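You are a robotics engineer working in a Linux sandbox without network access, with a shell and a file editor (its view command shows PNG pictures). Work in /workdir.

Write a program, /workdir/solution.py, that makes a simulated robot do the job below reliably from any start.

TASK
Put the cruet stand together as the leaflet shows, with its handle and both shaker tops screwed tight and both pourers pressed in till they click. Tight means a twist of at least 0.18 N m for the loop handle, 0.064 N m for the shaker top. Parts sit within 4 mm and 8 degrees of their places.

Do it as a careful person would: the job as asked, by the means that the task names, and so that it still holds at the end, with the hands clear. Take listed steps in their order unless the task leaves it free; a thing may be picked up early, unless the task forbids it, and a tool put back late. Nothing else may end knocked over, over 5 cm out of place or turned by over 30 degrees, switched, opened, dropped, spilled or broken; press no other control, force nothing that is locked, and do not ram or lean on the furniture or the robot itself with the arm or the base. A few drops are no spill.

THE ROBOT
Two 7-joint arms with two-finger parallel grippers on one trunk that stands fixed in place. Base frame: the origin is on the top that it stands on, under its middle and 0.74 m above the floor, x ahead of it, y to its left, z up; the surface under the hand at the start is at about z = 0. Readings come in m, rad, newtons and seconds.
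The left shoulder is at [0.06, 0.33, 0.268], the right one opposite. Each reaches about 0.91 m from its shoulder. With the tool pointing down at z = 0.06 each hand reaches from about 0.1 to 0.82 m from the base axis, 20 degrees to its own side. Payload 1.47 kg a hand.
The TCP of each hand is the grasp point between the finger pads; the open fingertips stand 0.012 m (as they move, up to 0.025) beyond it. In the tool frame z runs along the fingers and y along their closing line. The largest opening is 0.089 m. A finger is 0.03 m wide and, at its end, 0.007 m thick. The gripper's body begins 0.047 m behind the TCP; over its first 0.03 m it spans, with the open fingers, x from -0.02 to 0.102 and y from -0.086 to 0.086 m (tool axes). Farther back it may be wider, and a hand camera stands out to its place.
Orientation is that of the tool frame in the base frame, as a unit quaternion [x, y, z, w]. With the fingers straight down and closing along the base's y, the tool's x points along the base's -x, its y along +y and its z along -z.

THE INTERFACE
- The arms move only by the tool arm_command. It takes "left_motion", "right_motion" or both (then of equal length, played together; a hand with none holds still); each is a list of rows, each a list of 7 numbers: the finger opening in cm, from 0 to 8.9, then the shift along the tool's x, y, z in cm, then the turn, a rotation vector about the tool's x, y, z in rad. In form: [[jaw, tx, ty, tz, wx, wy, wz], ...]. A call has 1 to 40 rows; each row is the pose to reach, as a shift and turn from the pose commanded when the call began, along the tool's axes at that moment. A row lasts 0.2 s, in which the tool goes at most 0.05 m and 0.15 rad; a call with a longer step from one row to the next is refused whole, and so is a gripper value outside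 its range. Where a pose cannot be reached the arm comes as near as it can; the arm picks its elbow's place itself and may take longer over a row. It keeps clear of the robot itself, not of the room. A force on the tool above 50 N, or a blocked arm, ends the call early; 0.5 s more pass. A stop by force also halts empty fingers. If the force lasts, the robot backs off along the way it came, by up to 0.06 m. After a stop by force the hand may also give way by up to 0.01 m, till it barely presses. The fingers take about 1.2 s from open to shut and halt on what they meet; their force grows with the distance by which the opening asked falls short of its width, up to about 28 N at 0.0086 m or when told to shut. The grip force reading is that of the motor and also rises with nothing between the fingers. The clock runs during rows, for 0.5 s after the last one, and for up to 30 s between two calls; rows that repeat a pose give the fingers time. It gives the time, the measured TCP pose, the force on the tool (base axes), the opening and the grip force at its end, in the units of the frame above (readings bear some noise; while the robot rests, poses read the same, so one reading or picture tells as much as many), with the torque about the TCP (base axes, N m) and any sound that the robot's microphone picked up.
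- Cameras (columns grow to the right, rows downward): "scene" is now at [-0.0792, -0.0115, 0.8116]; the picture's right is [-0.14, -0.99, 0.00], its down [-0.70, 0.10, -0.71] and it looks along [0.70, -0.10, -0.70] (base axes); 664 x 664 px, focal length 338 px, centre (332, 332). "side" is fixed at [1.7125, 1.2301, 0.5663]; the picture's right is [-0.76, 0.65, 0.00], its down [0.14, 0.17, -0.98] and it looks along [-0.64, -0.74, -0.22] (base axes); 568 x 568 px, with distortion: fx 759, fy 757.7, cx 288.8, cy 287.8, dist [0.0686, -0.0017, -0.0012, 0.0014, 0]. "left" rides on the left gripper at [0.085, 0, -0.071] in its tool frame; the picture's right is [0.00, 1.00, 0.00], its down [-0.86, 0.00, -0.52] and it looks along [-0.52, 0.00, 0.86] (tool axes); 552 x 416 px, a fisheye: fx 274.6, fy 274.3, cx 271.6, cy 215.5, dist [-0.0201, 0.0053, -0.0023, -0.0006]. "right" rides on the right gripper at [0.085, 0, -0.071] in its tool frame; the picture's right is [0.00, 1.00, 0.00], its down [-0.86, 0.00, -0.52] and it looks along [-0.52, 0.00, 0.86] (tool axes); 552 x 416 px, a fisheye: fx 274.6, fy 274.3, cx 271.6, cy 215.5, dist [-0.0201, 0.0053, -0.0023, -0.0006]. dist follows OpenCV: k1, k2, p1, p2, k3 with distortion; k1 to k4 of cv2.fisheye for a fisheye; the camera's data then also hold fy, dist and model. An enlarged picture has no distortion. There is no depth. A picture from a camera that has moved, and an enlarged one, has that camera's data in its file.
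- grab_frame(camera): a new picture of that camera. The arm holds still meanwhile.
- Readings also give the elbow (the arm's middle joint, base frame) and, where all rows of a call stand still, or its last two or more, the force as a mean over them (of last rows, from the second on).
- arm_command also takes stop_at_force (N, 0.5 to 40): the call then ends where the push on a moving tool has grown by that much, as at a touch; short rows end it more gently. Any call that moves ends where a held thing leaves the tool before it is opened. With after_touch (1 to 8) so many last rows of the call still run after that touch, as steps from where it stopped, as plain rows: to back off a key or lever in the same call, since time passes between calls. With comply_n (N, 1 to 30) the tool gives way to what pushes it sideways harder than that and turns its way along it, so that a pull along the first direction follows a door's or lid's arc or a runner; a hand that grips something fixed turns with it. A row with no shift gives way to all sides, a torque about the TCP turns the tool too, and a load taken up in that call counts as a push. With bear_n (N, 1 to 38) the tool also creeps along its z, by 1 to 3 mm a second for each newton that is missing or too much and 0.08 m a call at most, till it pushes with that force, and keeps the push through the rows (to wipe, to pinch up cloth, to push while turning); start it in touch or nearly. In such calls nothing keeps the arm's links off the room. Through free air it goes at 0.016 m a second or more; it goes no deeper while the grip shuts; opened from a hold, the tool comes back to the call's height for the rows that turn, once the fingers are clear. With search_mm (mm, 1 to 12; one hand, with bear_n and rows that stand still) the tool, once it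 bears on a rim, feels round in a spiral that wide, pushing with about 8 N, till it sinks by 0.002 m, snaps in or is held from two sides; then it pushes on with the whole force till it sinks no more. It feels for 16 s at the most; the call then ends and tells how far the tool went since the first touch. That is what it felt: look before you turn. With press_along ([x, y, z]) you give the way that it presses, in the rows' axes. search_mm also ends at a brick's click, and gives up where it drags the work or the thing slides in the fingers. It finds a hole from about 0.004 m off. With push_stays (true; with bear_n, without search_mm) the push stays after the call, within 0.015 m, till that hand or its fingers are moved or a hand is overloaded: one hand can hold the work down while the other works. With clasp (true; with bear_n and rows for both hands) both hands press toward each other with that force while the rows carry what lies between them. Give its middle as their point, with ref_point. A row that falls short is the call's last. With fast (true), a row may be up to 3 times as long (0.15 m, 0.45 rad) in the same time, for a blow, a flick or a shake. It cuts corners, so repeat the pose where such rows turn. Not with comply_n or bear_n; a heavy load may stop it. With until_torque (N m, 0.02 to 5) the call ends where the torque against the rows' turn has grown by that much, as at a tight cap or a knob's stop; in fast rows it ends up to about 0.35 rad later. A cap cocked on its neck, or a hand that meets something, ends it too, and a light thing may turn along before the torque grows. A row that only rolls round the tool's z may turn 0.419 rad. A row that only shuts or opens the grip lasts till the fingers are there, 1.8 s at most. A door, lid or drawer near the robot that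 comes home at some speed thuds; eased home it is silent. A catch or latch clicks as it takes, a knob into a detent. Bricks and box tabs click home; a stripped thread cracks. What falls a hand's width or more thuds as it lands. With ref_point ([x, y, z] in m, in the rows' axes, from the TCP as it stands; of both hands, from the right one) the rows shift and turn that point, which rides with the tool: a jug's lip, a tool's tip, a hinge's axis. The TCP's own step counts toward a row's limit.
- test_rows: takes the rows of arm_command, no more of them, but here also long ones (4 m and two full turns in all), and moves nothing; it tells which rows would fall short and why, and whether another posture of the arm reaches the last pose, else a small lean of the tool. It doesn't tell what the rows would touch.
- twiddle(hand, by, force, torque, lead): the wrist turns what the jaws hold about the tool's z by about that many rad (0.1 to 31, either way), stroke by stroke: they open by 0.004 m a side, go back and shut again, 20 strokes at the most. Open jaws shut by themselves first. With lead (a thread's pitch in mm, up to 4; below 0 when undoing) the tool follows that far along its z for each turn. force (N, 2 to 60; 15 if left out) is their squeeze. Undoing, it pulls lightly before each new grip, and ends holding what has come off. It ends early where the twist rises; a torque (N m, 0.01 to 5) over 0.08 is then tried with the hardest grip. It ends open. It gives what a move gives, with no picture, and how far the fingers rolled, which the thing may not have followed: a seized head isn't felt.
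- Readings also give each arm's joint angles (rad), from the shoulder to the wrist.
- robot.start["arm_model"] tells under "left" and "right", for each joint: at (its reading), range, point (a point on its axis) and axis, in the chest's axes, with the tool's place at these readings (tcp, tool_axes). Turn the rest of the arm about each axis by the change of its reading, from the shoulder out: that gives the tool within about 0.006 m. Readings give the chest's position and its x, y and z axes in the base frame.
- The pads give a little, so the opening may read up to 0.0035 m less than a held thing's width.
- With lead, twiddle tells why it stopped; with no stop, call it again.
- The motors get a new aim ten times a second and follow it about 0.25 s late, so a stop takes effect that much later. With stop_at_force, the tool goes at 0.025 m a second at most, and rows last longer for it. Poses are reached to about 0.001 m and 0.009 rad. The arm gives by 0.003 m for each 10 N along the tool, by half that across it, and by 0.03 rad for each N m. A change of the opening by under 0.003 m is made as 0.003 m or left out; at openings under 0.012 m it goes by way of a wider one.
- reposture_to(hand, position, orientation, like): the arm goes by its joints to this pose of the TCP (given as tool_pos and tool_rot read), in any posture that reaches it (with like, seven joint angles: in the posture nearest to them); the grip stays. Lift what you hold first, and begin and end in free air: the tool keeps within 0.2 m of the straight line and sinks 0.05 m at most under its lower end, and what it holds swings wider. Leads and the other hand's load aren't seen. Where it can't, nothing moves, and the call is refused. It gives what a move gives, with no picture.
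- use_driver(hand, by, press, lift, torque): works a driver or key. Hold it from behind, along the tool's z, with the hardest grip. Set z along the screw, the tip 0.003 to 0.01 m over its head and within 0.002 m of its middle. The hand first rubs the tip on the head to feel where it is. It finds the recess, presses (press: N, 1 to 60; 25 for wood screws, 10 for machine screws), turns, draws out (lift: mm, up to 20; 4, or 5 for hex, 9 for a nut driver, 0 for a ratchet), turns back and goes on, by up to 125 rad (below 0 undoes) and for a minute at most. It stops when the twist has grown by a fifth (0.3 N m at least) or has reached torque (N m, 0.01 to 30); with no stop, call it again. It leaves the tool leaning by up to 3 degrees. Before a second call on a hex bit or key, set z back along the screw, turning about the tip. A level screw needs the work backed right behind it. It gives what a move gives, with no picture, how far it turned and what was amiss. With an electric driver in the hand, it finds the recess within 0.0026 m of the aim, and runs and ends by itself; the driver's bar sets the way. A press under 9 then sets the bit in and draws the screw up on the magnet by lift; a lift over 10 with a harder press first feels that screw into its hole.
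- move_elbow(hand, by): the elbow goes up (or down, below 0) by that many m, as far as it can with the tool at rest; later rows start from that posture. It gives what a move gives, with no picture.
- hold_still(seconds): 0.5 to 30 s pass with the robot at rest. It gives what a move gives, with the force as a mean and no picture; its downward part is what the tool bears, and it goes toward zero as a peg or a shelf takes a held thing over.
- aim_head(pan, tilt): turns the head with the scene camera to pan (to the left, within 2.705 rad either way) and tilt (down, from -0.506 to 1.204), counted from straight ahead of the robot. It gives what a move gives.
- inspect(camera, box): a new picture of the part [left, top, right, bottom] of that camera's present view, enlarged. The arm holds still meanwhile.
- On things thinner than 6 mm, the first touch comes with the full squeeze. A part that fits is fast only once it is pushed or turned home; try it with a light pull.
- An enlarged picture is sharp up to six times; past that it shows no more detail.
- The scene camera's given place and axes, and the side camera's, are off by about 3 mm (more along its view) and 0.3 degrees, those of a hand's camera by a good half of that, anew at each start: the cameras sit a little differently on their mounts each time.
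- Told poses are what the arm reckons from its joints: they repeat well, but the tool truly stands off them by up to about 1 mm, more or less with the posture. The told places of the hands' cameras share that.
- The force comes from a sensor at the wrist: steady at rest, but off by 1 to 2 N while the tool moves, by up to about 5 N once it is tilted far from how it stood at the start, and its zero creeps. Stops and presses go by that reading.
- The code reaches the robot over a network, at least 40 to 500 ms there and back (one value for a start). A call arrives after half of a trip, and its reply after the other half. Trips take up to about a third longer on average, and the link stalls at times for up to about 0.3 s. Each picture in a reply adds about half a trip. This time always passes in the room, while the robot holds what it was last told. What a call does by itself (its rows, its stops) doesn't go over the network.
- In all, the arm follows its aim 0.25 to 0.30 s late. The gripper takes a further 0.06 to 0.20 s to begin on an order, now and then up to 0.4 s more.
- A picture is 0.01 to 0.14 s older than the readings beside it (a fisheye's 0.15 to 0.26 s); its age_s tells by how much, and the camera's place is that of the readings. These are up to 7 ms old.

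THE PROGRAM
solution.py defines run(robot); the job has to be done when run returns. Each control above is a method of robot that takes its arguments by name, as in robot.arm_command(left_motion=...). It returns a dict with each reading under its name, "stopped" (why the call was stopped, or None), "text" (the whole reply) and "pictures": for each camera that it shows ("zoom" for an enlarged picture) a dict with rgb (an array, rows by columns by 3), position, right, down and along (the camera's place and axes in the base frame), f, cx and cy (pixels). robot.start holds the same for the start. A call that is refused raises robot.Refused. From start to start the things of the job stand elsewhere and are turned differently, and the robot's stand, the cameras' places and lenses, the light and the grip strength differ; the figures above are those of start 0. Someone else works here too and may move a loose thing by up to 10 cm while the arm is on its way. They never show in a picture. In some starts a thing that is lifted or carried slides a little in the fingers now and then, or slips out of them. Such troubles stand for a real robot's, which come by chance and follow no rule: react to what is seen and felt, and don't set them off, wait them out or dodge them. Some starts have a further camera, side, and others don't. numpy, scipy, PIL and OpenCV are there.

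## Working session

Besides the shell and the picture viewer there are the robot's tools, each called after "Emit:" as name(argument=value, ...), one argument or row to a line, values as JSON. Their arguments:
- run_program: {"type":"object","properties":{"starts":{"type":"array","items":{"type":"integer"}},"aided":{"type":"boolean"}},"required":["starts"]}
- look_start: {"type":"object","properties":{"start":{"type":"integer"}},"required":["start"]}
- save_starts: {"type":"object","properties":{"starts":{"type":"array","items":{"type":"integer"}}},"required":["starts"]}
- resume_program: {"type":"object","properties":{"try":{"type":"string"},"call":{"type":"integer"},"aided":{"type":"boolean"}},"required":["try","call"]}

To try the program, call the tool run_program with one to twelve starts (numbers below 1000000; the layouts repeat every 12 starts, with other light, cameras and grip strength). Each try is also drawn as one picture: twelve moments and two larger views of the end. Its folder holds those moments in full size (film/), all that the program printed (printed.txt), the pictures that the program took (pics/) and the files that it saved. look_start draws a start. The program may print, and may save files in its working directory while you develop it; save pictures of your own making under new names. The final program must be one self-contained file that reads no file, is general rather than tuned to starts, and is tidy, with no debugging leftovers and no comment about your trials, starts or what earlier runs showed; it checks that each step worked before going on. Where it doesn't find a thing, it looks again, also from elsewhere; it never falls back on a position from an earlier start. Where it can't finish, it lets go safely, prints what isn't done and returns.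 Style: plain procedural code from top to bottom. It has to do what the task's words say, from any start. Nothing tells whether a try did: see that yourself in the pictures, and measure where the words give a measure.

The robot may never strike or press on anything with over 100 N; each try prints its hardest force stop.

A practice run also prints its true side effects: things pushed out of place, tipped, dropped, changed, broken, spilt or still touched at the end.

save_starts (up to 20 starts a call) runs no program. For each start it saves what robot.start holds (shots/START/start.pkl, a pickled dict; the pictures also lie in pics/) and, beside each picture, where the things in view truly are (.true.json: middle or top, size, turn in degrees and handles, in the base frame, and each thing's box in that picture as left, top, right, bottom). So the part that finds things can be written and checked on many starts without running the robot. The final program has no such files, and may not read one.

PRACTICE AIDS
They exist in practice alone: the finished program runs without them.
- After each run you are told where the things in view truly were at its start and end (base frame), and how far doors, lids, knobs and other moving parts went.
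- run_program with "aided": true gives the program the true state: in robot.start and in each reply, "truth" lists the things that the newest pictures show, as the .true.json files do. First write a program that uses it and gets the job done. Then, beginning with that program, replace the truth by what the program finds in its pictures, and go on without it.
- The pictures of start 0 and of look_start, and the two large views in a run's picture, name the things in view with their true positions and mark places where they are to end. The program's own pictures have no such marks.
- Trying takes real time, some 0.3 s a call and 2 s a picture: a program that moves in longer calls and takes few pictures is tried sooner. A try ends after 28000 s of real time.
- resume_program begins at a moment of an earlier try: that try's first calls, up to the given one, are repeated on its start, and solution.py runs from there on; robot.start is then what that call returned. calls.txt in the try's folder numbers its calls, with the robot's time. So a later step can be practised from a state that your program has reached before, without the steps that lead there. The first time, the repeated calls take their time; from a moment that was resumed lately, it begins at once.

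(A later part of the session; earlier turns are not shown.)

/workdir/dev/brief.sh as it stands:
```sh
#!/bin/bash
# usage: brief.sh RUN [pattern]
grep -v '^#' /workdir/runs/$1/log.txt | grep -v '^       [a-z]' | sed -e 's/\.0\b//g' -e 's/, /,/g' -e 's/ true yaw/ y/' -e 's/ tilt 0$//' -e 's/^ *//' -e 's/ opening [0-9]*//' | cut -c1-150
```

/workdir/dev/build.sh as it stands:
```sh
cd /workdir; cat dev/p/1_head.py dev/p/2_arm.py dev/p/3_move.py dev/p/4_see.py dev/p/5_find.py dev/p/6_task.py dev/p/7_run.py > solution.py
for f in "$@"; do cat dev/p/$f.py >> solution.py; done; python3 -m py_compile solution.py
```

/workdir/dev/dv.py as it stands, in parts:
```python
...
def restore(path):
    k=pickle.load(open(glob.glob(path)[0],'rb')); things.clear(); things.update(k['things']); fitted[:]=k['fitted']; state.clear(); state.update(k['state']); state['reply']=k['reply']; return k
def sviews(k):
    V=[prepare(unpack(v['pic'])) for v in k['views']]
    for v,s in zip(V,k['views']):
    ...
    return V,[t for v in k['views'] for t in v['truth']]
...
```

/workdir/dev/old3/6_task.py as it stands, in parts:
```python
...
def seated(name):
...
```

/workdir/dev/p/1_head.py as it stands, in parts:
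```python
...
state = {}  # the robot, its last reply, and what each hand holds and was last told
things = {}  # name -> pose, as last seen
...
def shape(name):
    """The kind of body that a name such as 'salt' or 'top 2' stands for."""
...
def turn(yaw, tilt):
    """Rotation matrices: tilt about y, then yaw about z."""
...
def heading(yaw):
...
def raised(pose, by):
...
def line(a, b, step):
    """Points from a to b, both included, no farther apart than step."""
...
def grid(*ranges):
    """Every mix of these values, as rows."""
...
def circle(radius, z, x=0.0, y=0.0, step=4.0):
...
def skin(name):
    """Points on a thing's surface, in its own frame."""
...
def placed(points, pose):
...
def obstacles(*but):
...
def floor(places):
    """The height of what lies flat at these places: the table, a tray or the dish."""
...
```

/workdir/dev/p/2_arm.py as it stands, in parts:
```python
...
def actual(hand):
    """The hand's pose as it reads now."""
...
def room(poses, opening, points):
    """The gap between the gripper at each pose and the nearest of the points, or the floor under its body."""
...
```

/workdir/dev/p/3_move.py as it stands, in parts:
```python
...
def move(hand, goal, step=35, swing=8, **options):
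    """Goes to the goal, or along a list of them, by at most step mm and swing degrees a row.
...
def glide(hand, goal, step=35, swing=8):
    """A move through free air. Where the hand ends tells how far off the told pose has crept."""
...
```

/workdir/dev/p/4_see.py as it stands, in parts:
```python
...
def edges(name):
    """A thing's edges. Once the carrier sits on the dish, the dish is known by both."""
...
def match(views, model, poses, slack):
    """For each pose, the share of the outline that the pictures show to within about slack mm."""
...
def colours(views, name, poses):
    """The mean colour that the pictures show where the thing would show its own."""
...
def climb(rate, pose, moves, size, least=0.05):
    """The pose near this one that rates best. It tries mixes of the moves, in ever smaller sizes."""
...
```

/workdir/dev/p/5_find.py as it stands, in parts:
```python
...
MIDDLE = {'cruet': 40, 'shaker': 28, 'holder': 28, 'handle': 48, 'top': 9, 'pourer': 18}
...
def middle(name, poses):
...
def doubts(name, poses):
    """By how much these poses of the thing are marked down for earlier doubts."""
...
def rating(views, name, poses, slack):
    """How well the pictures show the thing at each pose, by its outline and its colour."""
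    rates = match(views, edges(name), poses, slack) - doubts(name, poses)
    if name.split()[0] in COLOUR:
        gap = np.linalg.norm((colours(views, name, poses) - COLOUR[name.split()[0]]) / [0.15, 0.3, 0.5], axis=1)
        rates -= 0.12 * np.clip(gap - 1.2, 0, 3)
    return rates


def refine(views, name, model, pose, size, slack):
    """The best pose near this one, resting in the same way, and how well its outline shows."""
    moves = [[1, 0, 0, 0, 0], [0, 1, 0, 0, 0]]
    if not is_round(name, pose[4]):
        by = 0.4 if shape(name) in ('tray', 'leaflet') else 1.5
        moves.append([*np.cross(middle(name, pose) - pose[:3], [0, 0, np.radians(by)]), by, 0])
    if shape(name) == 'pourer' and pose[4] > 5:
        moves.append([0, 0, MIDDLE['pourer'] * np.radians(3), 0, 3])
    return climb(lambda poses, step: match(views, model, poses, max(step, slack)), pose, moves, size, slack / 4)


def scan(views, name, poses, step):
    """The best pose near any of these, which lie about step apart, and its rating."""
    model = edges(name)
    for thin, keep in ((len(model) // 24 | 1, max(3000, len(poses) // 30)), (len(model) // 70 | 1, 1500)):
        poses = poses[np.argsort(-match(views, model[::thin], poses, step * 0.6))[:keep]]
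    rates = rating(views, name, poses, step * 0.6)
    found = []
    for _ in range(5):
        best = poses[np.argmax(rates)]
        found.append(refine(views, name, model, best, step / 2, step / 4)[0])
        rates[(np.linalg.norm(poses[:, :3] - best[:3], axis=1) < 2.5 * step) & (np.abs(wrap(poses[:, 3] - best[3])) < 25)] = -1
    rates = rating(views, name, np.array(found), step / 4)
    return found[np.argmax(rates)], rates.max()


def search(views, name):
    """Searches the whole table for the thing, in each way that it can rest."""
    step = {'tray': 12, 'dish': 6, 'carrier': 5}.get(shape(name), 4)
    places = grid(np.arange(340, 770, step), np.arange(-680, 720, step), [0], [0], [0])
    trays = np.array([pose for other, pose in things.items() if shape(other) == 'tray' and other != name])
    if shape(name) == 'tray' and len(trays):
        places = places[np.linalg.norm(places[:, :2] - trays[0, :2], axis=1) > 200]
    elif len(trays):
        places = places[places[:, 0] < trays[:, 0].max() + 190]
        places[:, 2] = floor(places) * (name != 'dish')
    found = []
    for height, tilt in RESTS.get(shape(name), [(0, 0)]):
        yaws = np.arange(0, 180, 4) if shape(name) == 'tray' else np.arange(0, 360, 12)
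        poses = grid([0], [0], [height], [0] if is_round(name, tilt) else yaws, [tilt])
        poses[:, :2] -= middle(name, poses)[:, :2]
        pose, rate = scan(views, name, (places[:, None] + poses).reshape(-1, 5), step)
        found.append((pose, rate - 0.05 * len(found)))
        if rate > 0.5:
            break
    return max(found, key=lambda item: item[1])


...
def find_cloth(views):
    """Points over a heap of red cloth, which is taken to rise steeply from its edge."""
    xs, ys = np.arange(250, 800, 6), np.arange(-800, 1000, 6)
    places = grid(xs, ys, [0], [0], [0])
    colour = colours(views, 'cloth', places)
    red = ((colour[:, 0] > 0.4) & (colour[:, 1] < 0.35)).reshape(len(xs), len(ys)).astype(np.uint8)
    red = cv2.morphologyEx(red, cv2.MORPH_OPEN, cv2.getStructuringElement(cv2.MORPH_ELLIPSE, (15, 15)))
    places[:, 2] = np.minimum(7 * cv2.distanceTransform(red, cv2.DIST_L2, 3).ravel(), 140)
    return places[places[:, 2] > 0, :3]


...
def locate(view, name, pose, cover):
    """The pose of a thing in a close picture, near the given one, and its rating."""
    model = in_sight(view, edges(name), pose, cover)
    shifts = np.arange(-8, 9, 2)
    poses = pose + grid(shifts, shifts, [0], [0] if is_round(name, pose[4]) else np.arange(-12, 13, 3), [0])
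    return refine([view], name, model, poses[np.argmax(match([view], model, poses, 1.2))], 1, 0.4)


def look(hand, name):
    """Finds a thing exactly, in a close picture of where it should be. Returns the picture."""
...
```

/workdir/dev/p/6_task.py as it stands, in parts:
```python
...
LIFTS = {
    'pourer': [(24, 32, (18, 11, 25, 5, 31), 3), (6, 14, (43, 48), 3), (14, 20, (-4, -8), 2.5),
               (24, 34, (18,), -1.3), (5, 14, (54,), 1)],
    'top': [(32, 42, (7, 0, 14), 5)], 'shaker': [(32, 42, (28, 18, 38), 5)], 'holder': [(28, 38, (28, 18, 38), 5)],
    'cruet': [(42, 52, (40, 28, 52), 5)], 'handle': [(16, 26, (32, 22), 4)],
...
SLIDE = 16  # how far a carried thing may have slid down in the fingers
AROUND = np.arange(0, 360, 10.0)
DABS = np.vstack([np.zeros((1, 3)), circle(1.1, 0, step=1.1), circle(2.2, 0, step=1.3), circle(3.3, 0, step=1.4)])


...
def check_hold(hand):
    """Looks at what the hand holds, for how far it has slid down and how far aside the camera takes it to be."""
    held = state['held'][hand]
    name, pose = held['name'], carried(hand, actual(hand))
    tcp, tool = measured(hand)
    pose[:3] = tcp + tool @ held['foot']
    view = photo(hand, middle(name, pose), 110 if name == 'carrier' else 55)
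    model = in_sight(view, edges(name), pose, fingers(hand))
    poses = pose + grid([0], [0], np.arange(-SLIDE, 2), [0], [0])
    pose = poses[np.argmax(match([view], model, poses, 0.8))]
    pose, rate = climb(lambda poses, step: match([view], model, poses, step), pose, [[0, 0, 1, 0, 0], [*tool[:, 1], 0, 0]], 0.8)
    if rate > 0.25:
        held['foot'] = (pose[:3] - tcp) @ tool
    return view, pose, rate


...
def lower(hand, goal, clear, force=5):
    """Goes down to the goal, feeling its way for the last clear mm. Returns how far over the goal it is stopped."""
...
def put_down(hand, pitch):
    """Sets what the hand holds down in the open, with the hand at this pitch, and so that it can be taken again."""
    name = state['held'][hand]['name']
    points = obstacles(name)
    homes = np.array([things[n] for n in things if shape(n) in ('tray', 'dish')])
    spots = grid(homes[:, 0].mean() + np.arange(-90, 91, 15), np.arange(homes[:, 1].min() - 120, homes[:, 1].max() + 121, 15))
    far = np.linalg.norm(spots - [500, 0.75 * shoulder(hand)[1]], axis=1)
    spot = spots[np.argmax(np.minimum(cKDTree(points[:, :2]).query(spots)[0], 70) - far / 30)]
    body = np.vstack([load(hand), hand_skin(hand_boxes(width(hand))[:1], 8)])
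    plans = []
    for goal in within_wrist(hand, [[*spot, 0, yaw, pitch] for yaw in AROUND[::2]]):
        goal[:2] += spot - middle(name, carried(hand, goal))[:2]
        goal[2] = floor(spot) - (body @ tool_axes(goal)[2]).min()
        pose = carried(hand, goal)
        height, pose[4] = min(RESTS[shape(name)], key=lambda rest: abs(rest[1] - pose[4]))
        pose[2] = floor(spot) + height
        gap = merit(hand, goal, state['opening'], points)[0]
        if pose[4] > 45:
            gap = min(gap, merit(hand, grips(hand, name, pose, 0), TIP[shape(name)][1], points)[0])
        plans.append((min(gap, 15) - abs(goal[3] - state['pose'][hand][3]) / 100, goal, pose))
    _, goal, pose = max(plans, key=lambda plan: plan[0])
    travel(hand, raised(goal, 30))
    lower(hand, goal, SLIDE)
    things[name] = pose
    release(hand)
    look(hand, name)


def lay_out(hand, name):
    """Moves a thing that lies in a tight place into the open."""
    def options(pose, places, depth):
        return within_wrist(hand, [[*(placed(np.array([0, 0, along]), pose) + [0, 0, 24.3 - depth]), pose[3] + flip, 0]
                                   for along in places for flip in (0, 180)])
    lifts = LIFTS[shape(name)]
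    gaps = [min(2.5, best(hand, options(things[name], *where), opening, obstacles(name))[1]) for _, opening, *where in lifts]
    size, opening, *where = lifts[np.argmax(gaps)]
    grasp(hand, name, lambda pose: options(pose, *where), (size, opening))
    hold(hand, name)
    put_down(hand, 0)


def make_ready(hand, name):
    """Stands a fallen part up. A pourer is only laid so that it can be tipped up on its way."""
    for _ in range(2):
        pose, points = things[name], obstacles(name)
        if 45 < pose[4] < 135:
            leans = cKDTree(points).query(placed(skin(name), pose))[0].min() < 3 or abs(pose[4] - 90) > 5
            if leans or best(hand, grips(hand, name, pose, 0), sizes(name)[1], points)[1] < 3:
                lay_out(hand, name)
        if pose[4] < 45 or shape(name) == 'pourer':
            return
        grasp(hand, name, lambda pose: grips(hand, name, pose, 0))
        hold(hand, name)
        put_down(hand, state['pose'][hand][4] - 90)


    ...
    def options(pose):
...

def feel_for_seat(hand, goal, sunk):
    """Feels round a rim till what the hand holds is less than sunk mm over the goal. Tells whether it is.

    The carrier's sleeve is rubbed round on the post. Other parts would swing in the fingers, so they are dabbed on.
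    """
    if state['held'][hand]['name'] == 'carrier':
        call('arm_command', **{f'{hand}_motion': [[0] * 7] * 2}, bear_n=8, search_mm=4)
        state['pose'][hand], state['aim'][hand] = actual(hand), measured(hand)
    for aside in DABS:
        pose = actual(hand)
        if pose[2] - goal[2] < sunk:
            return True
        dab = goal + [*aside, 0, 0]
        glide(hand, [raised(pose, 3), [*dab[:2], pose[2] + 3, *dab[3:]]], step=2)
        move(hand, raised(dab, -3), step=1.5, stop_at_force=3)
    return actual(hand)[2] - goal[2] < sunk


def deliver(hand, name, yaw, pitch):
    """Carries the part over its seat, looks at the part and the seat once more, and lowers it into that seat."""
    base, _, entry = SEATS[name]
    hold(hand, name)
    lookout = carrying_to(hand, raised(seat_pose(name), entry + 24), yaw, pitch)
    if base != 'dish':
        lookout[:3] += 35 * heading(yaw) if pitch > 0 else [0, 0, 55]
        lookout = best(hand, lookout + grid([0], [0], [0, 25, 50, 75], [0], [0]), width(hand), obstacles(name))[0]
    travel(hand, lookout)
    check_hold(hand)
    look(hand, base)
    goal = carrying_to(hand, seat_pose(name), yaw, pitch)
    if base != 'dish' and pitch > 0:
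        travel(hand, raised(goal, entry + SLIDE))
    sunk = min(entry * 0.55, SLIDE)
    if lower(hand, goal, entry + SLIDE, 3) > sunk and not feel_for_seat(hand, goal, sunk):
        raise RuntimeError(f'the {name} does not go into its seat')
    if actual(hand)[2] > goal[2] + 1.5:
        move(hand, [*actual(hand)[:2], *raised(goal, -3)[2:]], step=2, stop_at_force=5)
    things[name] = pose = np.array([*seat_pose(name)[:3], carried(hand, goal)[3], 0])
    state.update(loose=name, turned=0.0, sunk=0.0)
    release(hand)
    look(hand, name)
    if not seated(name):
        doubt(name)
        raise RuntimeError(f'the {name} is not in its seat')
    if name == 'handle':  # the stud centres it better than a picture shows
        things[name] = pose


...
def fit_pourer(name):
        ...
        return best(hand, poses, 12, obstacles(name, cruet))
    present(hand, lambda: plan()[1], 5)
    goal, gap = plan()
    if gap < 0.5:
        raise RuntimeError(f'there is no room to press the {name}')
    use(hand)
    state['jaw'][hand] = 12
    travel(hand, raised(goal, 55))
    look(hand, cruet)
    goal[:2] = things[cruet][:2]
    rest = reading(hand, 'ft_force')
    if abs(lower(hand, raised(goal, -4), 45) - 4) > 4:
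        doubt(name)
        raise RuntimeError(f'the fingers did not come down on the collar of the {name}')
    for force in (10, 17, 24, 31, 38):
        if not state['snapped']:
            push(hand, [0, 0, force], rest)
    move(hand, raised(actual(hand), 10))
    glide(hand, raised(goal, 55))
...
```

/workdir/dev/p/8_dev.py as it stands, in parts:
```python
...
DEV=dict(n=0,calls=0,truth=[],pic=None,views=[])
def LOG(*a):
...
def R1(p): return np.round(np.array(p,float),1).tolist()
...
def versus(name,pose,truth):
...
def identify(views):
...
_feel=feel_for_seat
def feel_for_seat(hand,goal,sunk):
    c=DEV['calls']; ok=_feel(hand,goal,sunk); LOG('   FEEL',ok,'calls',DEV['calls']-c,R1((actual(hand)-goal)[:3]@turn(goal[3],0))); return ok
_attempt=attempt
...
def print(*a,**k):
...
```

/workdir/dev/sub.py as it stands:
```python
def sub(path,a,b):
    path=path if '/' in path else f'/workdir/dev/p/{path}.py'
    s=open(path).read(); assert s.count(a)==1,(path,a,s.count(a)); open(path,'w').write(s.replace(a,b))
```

View /tmp/m.png

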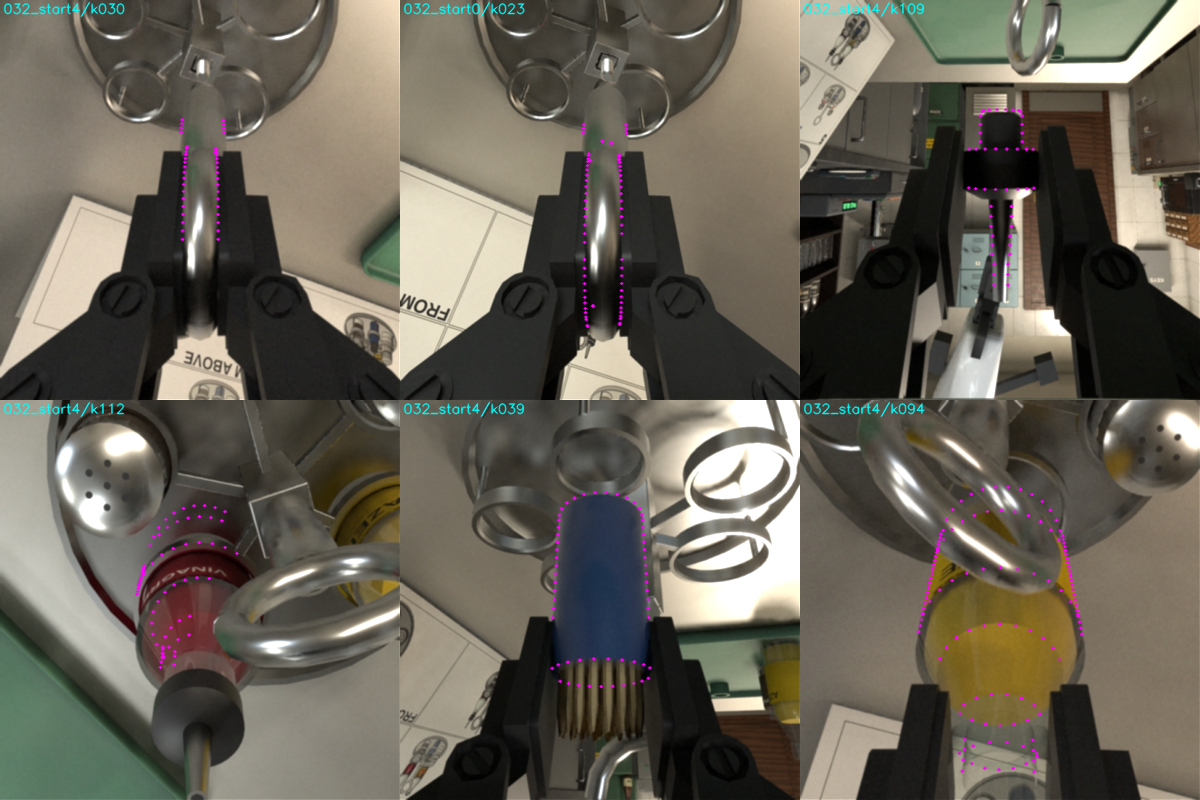

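```bash
cd /workdir; cat > /tmp/e.py <<'E'
exec(open('/workdir/dev/sub.py').read())
sub('5_find','''def refine(views''','''def leans(name, pose):
    """Whether an end of a lying pourer may rest on something."""
    points = obstacles(name)
    axis = placed(line((0, 0, 0), (0, 0, 54), 3), pose)
    return name.startswith('pourer') and cKDTree(points[points[:, 2] > 10, :2]).query(axis[:, :2])[0].min() < 6


def refine(views''')
sub('5_find','''    if shape(name) == 'pourer' and pose[4] > 5:
        moves.append([0, 0, MIDDLE['pourer'] * np.radians(3), 0, 3])
''','''    if shape(name) == 'pourer' and pose[4] > 5:
        if leans(name, pose):
            moves.append([0, 0, MIDDLE['pourer'] * np.radians(3), 0, 3])
        else:
            pose = np.array([*pose[:2], floor(middle(name, pose)) + 12, pose[3], 90])
''')
sub('5_find',"""    rates = match(views, edges(name), poses, slack) - doubts(name, poses)
""","""    rates = match(views, edges(name), poses, slack)
""")
sub('5_find',"""    for _ in range(5):
        best =""","""    for _ in range(8):
        best =""")
sub('5_find',"""    rates = rating(views, name, np.array(found), step / 4)
""","""    rates = rating(views, name, np.array(found), step / 4) - doubts(name, np.array(found))
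""")
sub('5_find',"""        places[:, 2] = floor(places) * (name != 'dish')
""","""        places[:, 2] = floor(places) * (name != 'dish')
    if len(state['cloth']):
        places = places[cKDTree(state['cloth'][:, :2]).query(places[:, :2])[0] > 5]
""")
sub('5_find',"""    colour = colours(views, 'cloth', places)
    red = ((colour[:, 0] > 0.4) & (colour[:, 1] < 0.35)).reshape(len(xs), len(ys)).astype(np.uint8)
    red = cv2.morphologyEx(red, cv2.MORPH_OPEN, cv2.getStructuringElement(cv2.MORPH_ELLIPSE, (15, 15)))
""","""    colour = cv2.GaussianBlur(colours(views, 'cloth', places).reshape(len(xs), len(ys), 3), (0, 0), 1.5)
    red = ((colour[..., 0] > 0.36) & (colour[..., 1] < 0.35)).astype(np.uint8)
    red = cv2.morphologyEx(red, cv2.MORPH_OPEN, cv2.getStructuringElement(cv2.MORPH_ELLIPSE, (13, 13)))
""")
sub('5_find',"""    return refine([view], name, model, poses[np.argmax(match([view], model, poses, 1.2))], 1, 0.4)
""","""    rates = match([view], model, poses, 1.2) - 0.015 * seated(name) * np.linalg.norm(poses[:, :2] - pose[:2], axis=1)
    return refine([view], name, model, poses[np.argmax(rates)], 1, 0.4)
""")
sub('6_task',"""    'pourer': [(24, 32, (18, 11, 25, 5, 31), 3), (6, 14, (43, 48), 3), (14, 20, (-4, -8), 2.5),
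               (24, 34, (18,), -1.3), (5, 14, (54,), 1)],
""","""    'pourer': [(24, 32, (18, 11, 25, 5, 31), 3), (23.5, 32, (18, 11, 25), -3), (6, 14, (43, 48), 3), (14, 20, (-4, -8), 2.5)],
""")
sub('6_task',"""    gaps = [min(2.5, best(hand, options(things[name], *where), opening, obstacles(name))[1]) for _, opening, *where in lifts]
    size, opening, *where = lifts[np.argmax(gaps)]
""","""    # A grip over the axis stays above the rims, wherever they are, and so needs less room.
    gaps = [best(hand, options(things[name], places, depth), opening, obstacles(name))[1] - min(depth, 0)
            for _, opening, places, depth in lifts]
    size, opening, *where = lifts[np.argmax(np.minimum(gaps, 4))]
""")
sub('6_task',"""            leans = cKDTree(points).query(placed(skin(name), pose))[0].min() < 3 or abs(pose[4] - 90) > 5
            if leans or best(""","""            if leans(name, pose) or best(""")
sub('6_task',"""DABS = np.vstack([np.zeros((1, 3)), circle(1.1, 0, step=1.1), circle(2.2, 0, step=1.3), circle(3.3, 0, step=1.4)])
""","""DABS = 0.55 * np.sqrt(np.arange(32))[:, None] * heading(137.5 * np.arange(32))  # a spiral of places round a hole
""")
sub('6_task',"""    poses = pose + grid([0], [0], np.arange(-SLIDE, 2), [0], [0])
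    pose = poses[np.argmax(match([view], model, poses, 0.8))]
    pose, rate = climb(lambda poses, step: match([view], model, poses, step), pose, [[0, 0, 1, 0, 0], [*tool[:, 1], 0, 0]], 0.8)
""","""    moves = [[*tool[:, 1], 0, 0]]
    if name != 'handle':  # its loop is seen edge on, which does not show its height
        moves.append([0, 0, 1, 0, 0])
        poses = pose + grid([0], [0], np.arange(-SLIDE, 2), [0], [0])
        pose = poses[np.argmax(match([view], model, poses, 0.8))]
    pose, rate = climb(lambda poses, step: match([view], model, poses, step), pose, moves, 0.8)
""")
s=open('/workdir/dev/p/6_task.py').read(); i=s.index('def feel_for_seat'); j=s.index('def deliver')
s=s[:i]+'''def feel_for_seat(hand, goal, sunk, force):
    """Dabs round a rim with what the hand holds, till it sinks to less than sunk mm over the goal."""
    for aside in DABS:
        pose = actual(hand)
        if pose[2] - goal[2] < sunk:
            break
        dab = goal + [*aside, 0, 0]
        glide(hand, [raised(pose, 3), [*dab[:2], pose[2] + 3, *dab[3:]]], step=2)
        move(hand, raised(dab, -3), step=force / 2, stop_at_force=force)


'''+s[j:]
open('/workdir/dev/p/6_task.py','w').write(s)
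sub('6_task',"""    sunk = min(entry * 0.55, SLIDE)
    if lower(hand, goal, entry + SLIDE, 3) > sunk and not feel_for_seat(hand, goal, sunk):
        raise RuntimeError(f'the {name} does not go into its seat')
    if actual(hand)[2] > goal[2] + 1.5:
        move(hand, [*actual(hand)[:2], *raised(goal, -3)[2:]], step=2, stop_at_force=5)
""","""    sunk, force = min(entry * 0.55, SLIDE), 5 if base == 'dish' else 3
    lower(hand, goal, entry + SLIDE, force)
    feel_for_seat(hand, goal, sunk, force)
    # A threaded part that sinks no deeper anywhere has slid in the fingers, and its thread has caught.
    if actual(hand)[2] - goal[2] > (SLIDE if shape(name) in ('handle', 'top') else sunk):
        raise RuntimeError(f'the {name} does not go into its seat')
    if actual(hand)[2] - goal[2] > 1.5:
        move(hand, [*actual(hand)[:2], *raised(goal, -3)[2:]], step=2, stop_at_force=5)
""")
sub('6_task',"""    look(hand, cruet)
    goal[:2] = things[cruet][:2]
""","""    look(hand, name)
    goal[:2] = things[name][:2]
""")
sub('8_dev',"""def feel_for_seat(hand,goal,sunk):
    c=DEV['calls']; ok=_feel(hand,goal,sunk); LOG('   FEEL',ok,'calls',DEV['calls']-c,R1((actual(hand)-goal)[:3]@turn(goal[3],0))); return ok""",
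"""def feel_for_seat(hand,goal,sunk,force):
    c=DEV['calls']; _feel(hand,goal,sunk,force)
    if DEV['calls']>c: LOG('   FEEL calls',DEV['calls']-c,R1((actual(hand)-goal)[:3]@turn(goal[3],0)))""")
E
python3 /tmp/e.py && cat > /tmp/a1.py <<'E'
exec(open('/workdir/dev/dv.py').read())
for f in ('032_start4/s002','032_start7/s002','032_start0/s092'):
    k=restore(f'/workdir/runs/{f}.pkl'); V,T=sviews(k); t=time.time()
    print(f,identify(V),round(time.time()-t),len(state['cloth']),state['cloth'].min(0) if len(state['cloth']) else '',state['cloth'].max(0) if len(state['cloth']) else '')
    for n in things:
        if n.split()[0] in('handle','pourer','top'): print('  ',n,R1(things[n]),versus(n,things[n],T))
E
python3 /tmp/a1.py
```

```text
032_start4/s002 [] 56 977 [418.   400.     6.68] [640.   598.   108.09]
   handle [566.5, -512.2, 4.0, 182.2, 0.0] ERR [0.5, -1.2, 0.0] true yaw 183 tilt 0
   top 1 [591.5, 345.0, 0.0, 0.0, 0.0] ERR [0.5, 0.0, 0.0] true yaw -152 tilt 0
   top 2 [556.2, 157.0, 4.0, 0.0, 0.0] ERR [0.2, 0.0, 0.0] true yaw -49 tilt 0
   pourer 1 [462.0, 297.6, 15.8, 327.8, 89.2] ERR [-0.2, 0.2, 0.1] true yaw -39 tilt 90
   pourer 2 [643.3, 152.5, 16.0, 59.2, 90.0] ERR [0.1, -0.3, 0.0] true yaw 58 tilt 90
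032_start7/s002 [] 50 703 [364.   640.     6.68] [592.   790.    72.65]
   handle [513.2, -282.2, 4.0, 177.0, 0.0] ERR [2.2, 0.8, 0.0] true yaw 178 tilt 0
   top 1 [471.5, 432.8, 4.0, 0.0, 0.0] ERR [-0.5, -2.2, 0.0] true yaw 14 tilt 0
   top 2 [534.8, 414.8, 4.0, 0.0, 0.0] ERR [-0.2, -2.2, 0.0] true yaw -179 tilt 0
   pourer 1 [472.8, 573.2, 12.0, 29.2, 90.0] ERR [0.3, -1.6, 0.0] true yaw 29 tilt 90
   pourer 2 [405.7, 476.5, 16.0, 279.8, 90.0] ERR [-0.7, -2.1, 0.0] true yaw -83 tilt 90
032_start0/s092 [] 12 1077 [412.   394.     6.68] [646.   598.   114.78]
   handle [500.9, -81.7, 74.0, -37.2, 0.0] ERR [-0.1, 0.3, 0.0] true yaw -36 tilt 0
   top 1 [510.3, -29.5, 56.3, 91.3, 0.0] ERR [0.3, 0.5, 0.3] true yaw 112 tilt 0
   top 2 [456.4, -102.6, 56.4, 211.6, 0.0] ERR [5.4, 0.4, 0.4] true yaw 90 tilt 0
   pourer 1 [473.6, 294.9, 16.0, 221.2, 90.0] ERR [1.3, -0.9, 0.0] true yaw -49 tilt 90
   pourer 2 [504.6, 189.5, 16.0, 228.8, 90.0] ERR [0.8, -0.8, 0.0] true yaw -42 tilt 90
```

```bash
cd /workdir; python3 dev/mkresume.py 032_start0 a089; bash dev/build.sh 8_dev 9_resume
```

```text
call 524 fit_pourer ('pourer 1',)
```

Emit:
resume_program(
  try="032_start0",
  call=524,
  aided=true,
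)

```text
start 0: the program ran to its end; ended at 1052 s after 85 calls; force stops 0; side effects: none; picture: runs/033_start0/film.png
truly, at the start (base frame, m): cruet stand dish middle [0.567, -0.191, 0.044], turned -154.0 degrees; ring carrier middle [0.497, -0.463, 0.038], turned 78.0 degrees; oil cruet middle [0.66, -0.443, 0.059], turned 78.0 degrees; vinegar cruet middle [0.447, 0.105, 0.059], turned 90.0 degrees; salt shaker middle [0.547, 0.105, 0.035], turned 90.0 degrees; pepper shaker middle [0.642, -0.521, 0.035], turned 78.0 degrees; toothpick holder middle [0.637, 0.1, 0.038], turned 90.0 degrees; loop handle middle [0.568, -0.581, 0.052], turned 78.0 degrees; pourer middle [0.484, 0.172, 0.016], turned -130.0 degrees; pourer middle [0.447, 0.282, 0.016], turned -134.0 degrees; shaker top middle [0.542, 0.334, 0.009], turned -163.0 degrees; shaker top middle [0.647, 0.332, 0.009], turned 12.0 degrees; right cruet tray middle [0.547, 0.175, 0.008], turned 90.0 degrees; cruet leaflet middle [0.222, -0.08, 0.133], turned 88.0 degrees; red staff t-shirt middle [0.513, 0.487, 0.044], its own corners (two of the hem, then the upper outer ends) [[0.521, 0.392, 0.005], [0.494, 0.497, 0.002], [0.642, 0.406, 0.012], [0.453, 0.417, 0.001]], the middle of its top edge [0.545, 0.597, 0.005], 12% lying open
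truly, at the end (base frame, m): cruet stand dish middle [0.501, -0.082, 0.044], turned -129.0 degrees; ring carrier middle [0.495, -0.077, 0.04], turned -129.0 degrees; oil cruet middle [0.547, -0.074, 0.061], turned 100.0 degrees; vinegar cruet middle [0.502, -0.13, 0.061], turned 59.0 degrees; salt shaker middle [0.51, -0.03, 0.037], turned 90.0 degrees; pepper shaker middle [0.451, -0.103, 0.037], turned 43.0 degrees; toothpick holder middle [0.462, -0.05, 0.04], turned 171.0 degrees; loop handle middle [0.501, -0.082, 0.122], turned -126.0 degrees; pourer middle [0.547, -0.074, 0.131], turned 34.0 degrees; pourer middle [0.502, -0.13, 0.131], turned -142.0 degrees; shaker top middle [0.451, -0.103, 0.065], turned 90.0 degrees; shaker top middle [0.51, -0.03, 0.065], turned 112.0 degrees; red staff t-shirt middle [0.512, 0.485, 0.043], its own corners (two of the hem, then the upper outer ends) [[0.522, 0.392, 0.005], [0.493, 0.497, 0.002], [0.643, 0.407, 0.012], [0.453, 0.417, 0.001]], the middle of its top edge [0.545, 0.598, 0.005], 12% lying open; left cruet tray middle [0.546, -0.493, 0.01], turned 78.0 degrees
The cruet stand is together.
```

```bash
cd /workdir; dev/brief.sh 033_start0; grep -A12 -m1 "LOOK k00[12]" runs/033_start0/log.txt | grep '^#' | cut -c1-160
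```

```text
== STEP fit_pourer ('pourer 1',) a001 after call 524
GRASP left [451,280.2,43.7,224.2,0] gap 1.7
LOOK k002 pourer 1 [468.9,298.7,16.2,223.7,90.8] rate 0.60 moved 1.1 ERR [0.4,0,-0.1] y -46 tilt 90
LOOK k003 pourer 1 [469.2,298.5,16.4,223.7,91.1] rate 0.60 moved 0.3 ERR [0.6,-0.1,-0.2] y -46 tilt 90
LOWER short -0 aside [-0.9,0.2]
LOOK k004 pourer 1 [605.2,196.2,16,-139.5,90] rate 0.56 moved 0.8 ERR [0.7,-0.3,0] y -50 tilt 90
GRASP left [580.9,175.4,33.2,220.5,45] gap 21
LOOK k005 pourer 1 [604.9,196.4,16,-140.6,90] rate 0.61 moved 0.4 ERR [0.1,0.3,0] y -50 tilt 90
LOOK k006 pourer 1 [605.4,196.2,16,-140.4,90] rate 0.61 moved 0.5 ERR [0.6,0,0] y -50 tilt 90
INHAND k007 pourer 1 shift [0,-0,0.7] rate 0.56 ERR [0.8,0.1,-0.2] y -141
LOOK k008 vinegar [502,-129.6,6,120,0] rate 0.55 moved 0.1 ERR [1,-0.6,0] y 60
LOWER short 0.8 aside [-0.1,0.1]
LOOK k009 pourer 1 [502,-129.3,105,50.1,0] rate 0.65 moved 0.2 ERR [1,0.7,0] y -141
LOOK k010 pourer 1 [501.7,-130,105,50.1,0] rate 0.57 moved 0.7 ERR [0.7,0,0] y -141
LOWER short 5 aside [-0.7,-0.3]
LOOK k011 pourer 1 [502.8,-130.5,105,50.1,0] rate 0.62 moved 1.2 ERR [0.8,-0.5,1] y -142
== STEP fit_pourer ('pourer 2',) a012 after call 572
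GRASP left [483.2,165.3,33.2,228.4,45] gap 35.2
LOOK k013 pourer 2 [504.5,190.2,16,228.6,90] rate 0.63 moved 1 ERR [0.6,-0.1,0] y -42 tilt 90
LOOK k014 pourer 2 [504.6,189.9,16,228.8,90] rate 0.62 moved 0.2 ERR [0.8,-0.4,0] y -42 tilt 90
INHAND k015 pourer 2 shift [-0,0,0.3] rate 0.55 ERR [0,-0.6,-0.1] y 39
LOOK k016 oil [546.9,-73.3,6,-169.7,0] rate 0.62 moved 0.8 ERR [-0.1,-0.3,0] y 99
LOWER short 0.5 aside [-0.4,0.8]
LOOK k017 pourer 2 [546.7,-74.2,105,-130,0] rate 0.64 moved 0.9 ERR [-0.3,-1.2,0] y 39
LOOK k018 pourer 2 [547.3,-73.9,105,-130,0] rate 0.49 moved 0.7 ERR [0.3,-0.9,0] y 39
LOWER short 5.2 aside [-0.5,0.3]
LOOK k019 pourer 2 [548.6,-74.2,105,-130,0] rate 0.46 moved 1.3 ERR [1.6,-0.2,1] y 34
!! The cruet stand is together.
#529 927 grasp<lay_out l [450.5, 281.1, 98.3, -136.1, 0.0] F[0.1, 0.1, 0.0] T-0.01 w31.2
#531 928 grasp<lay_out l [451.4, 281.3, 78.0, -136.5, 0.0] F[0.1, 0.1, 0.1] T-0.01 w31.2
#532 930 grasp<lay_out l [451.5, 281.3, 42.5, -136.5, 0.0] F[0.1, -0.1, 0.2] T0.0 w31.2
#533 932 set_jaws<grasp l [451.5, 281.3, 42.4, -136.5, 0.0] F[0.2, 0.0, 0.0] T0.0 w22.9
#534 935 travel<put_down l [585.3, 179.7, 72.3, -139.9, 0.2] F[0.1, 0.4, -0.1] T-0.01 w22.9 [0.4, 0.5, -0.2, 1.9, 0.1, 0.8, 0.9]
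#535 936 lower<lower l [585.0, 180.1, 58.0, -139.9, 0.2] F[0.3, 0.1, -0.2] T-0.01 w22.9
#536 938 lower<lower l [586.4, 180.4, 42.5, -139.9, -0.2] F[-0.3, 0.4, 0.3] T0.0 w22.9 stopped in row 9 (left hand): TOUCH
#537 940 set_jaws<release l [586.5, 180.4, 42.4, -139.9, -0.2] F[0.1, 0.1, 0.2] T-0.01 w31.7
#538 941 release<put_down l [586.5, 180.0, 102.4, -139.9, -0.1] F[0.2, 0.1, -0.1] T-0.01 w31.7
```

```bash
cd /workdir; bash dev/build.sh 8_dev
```

```text
(no output)
```

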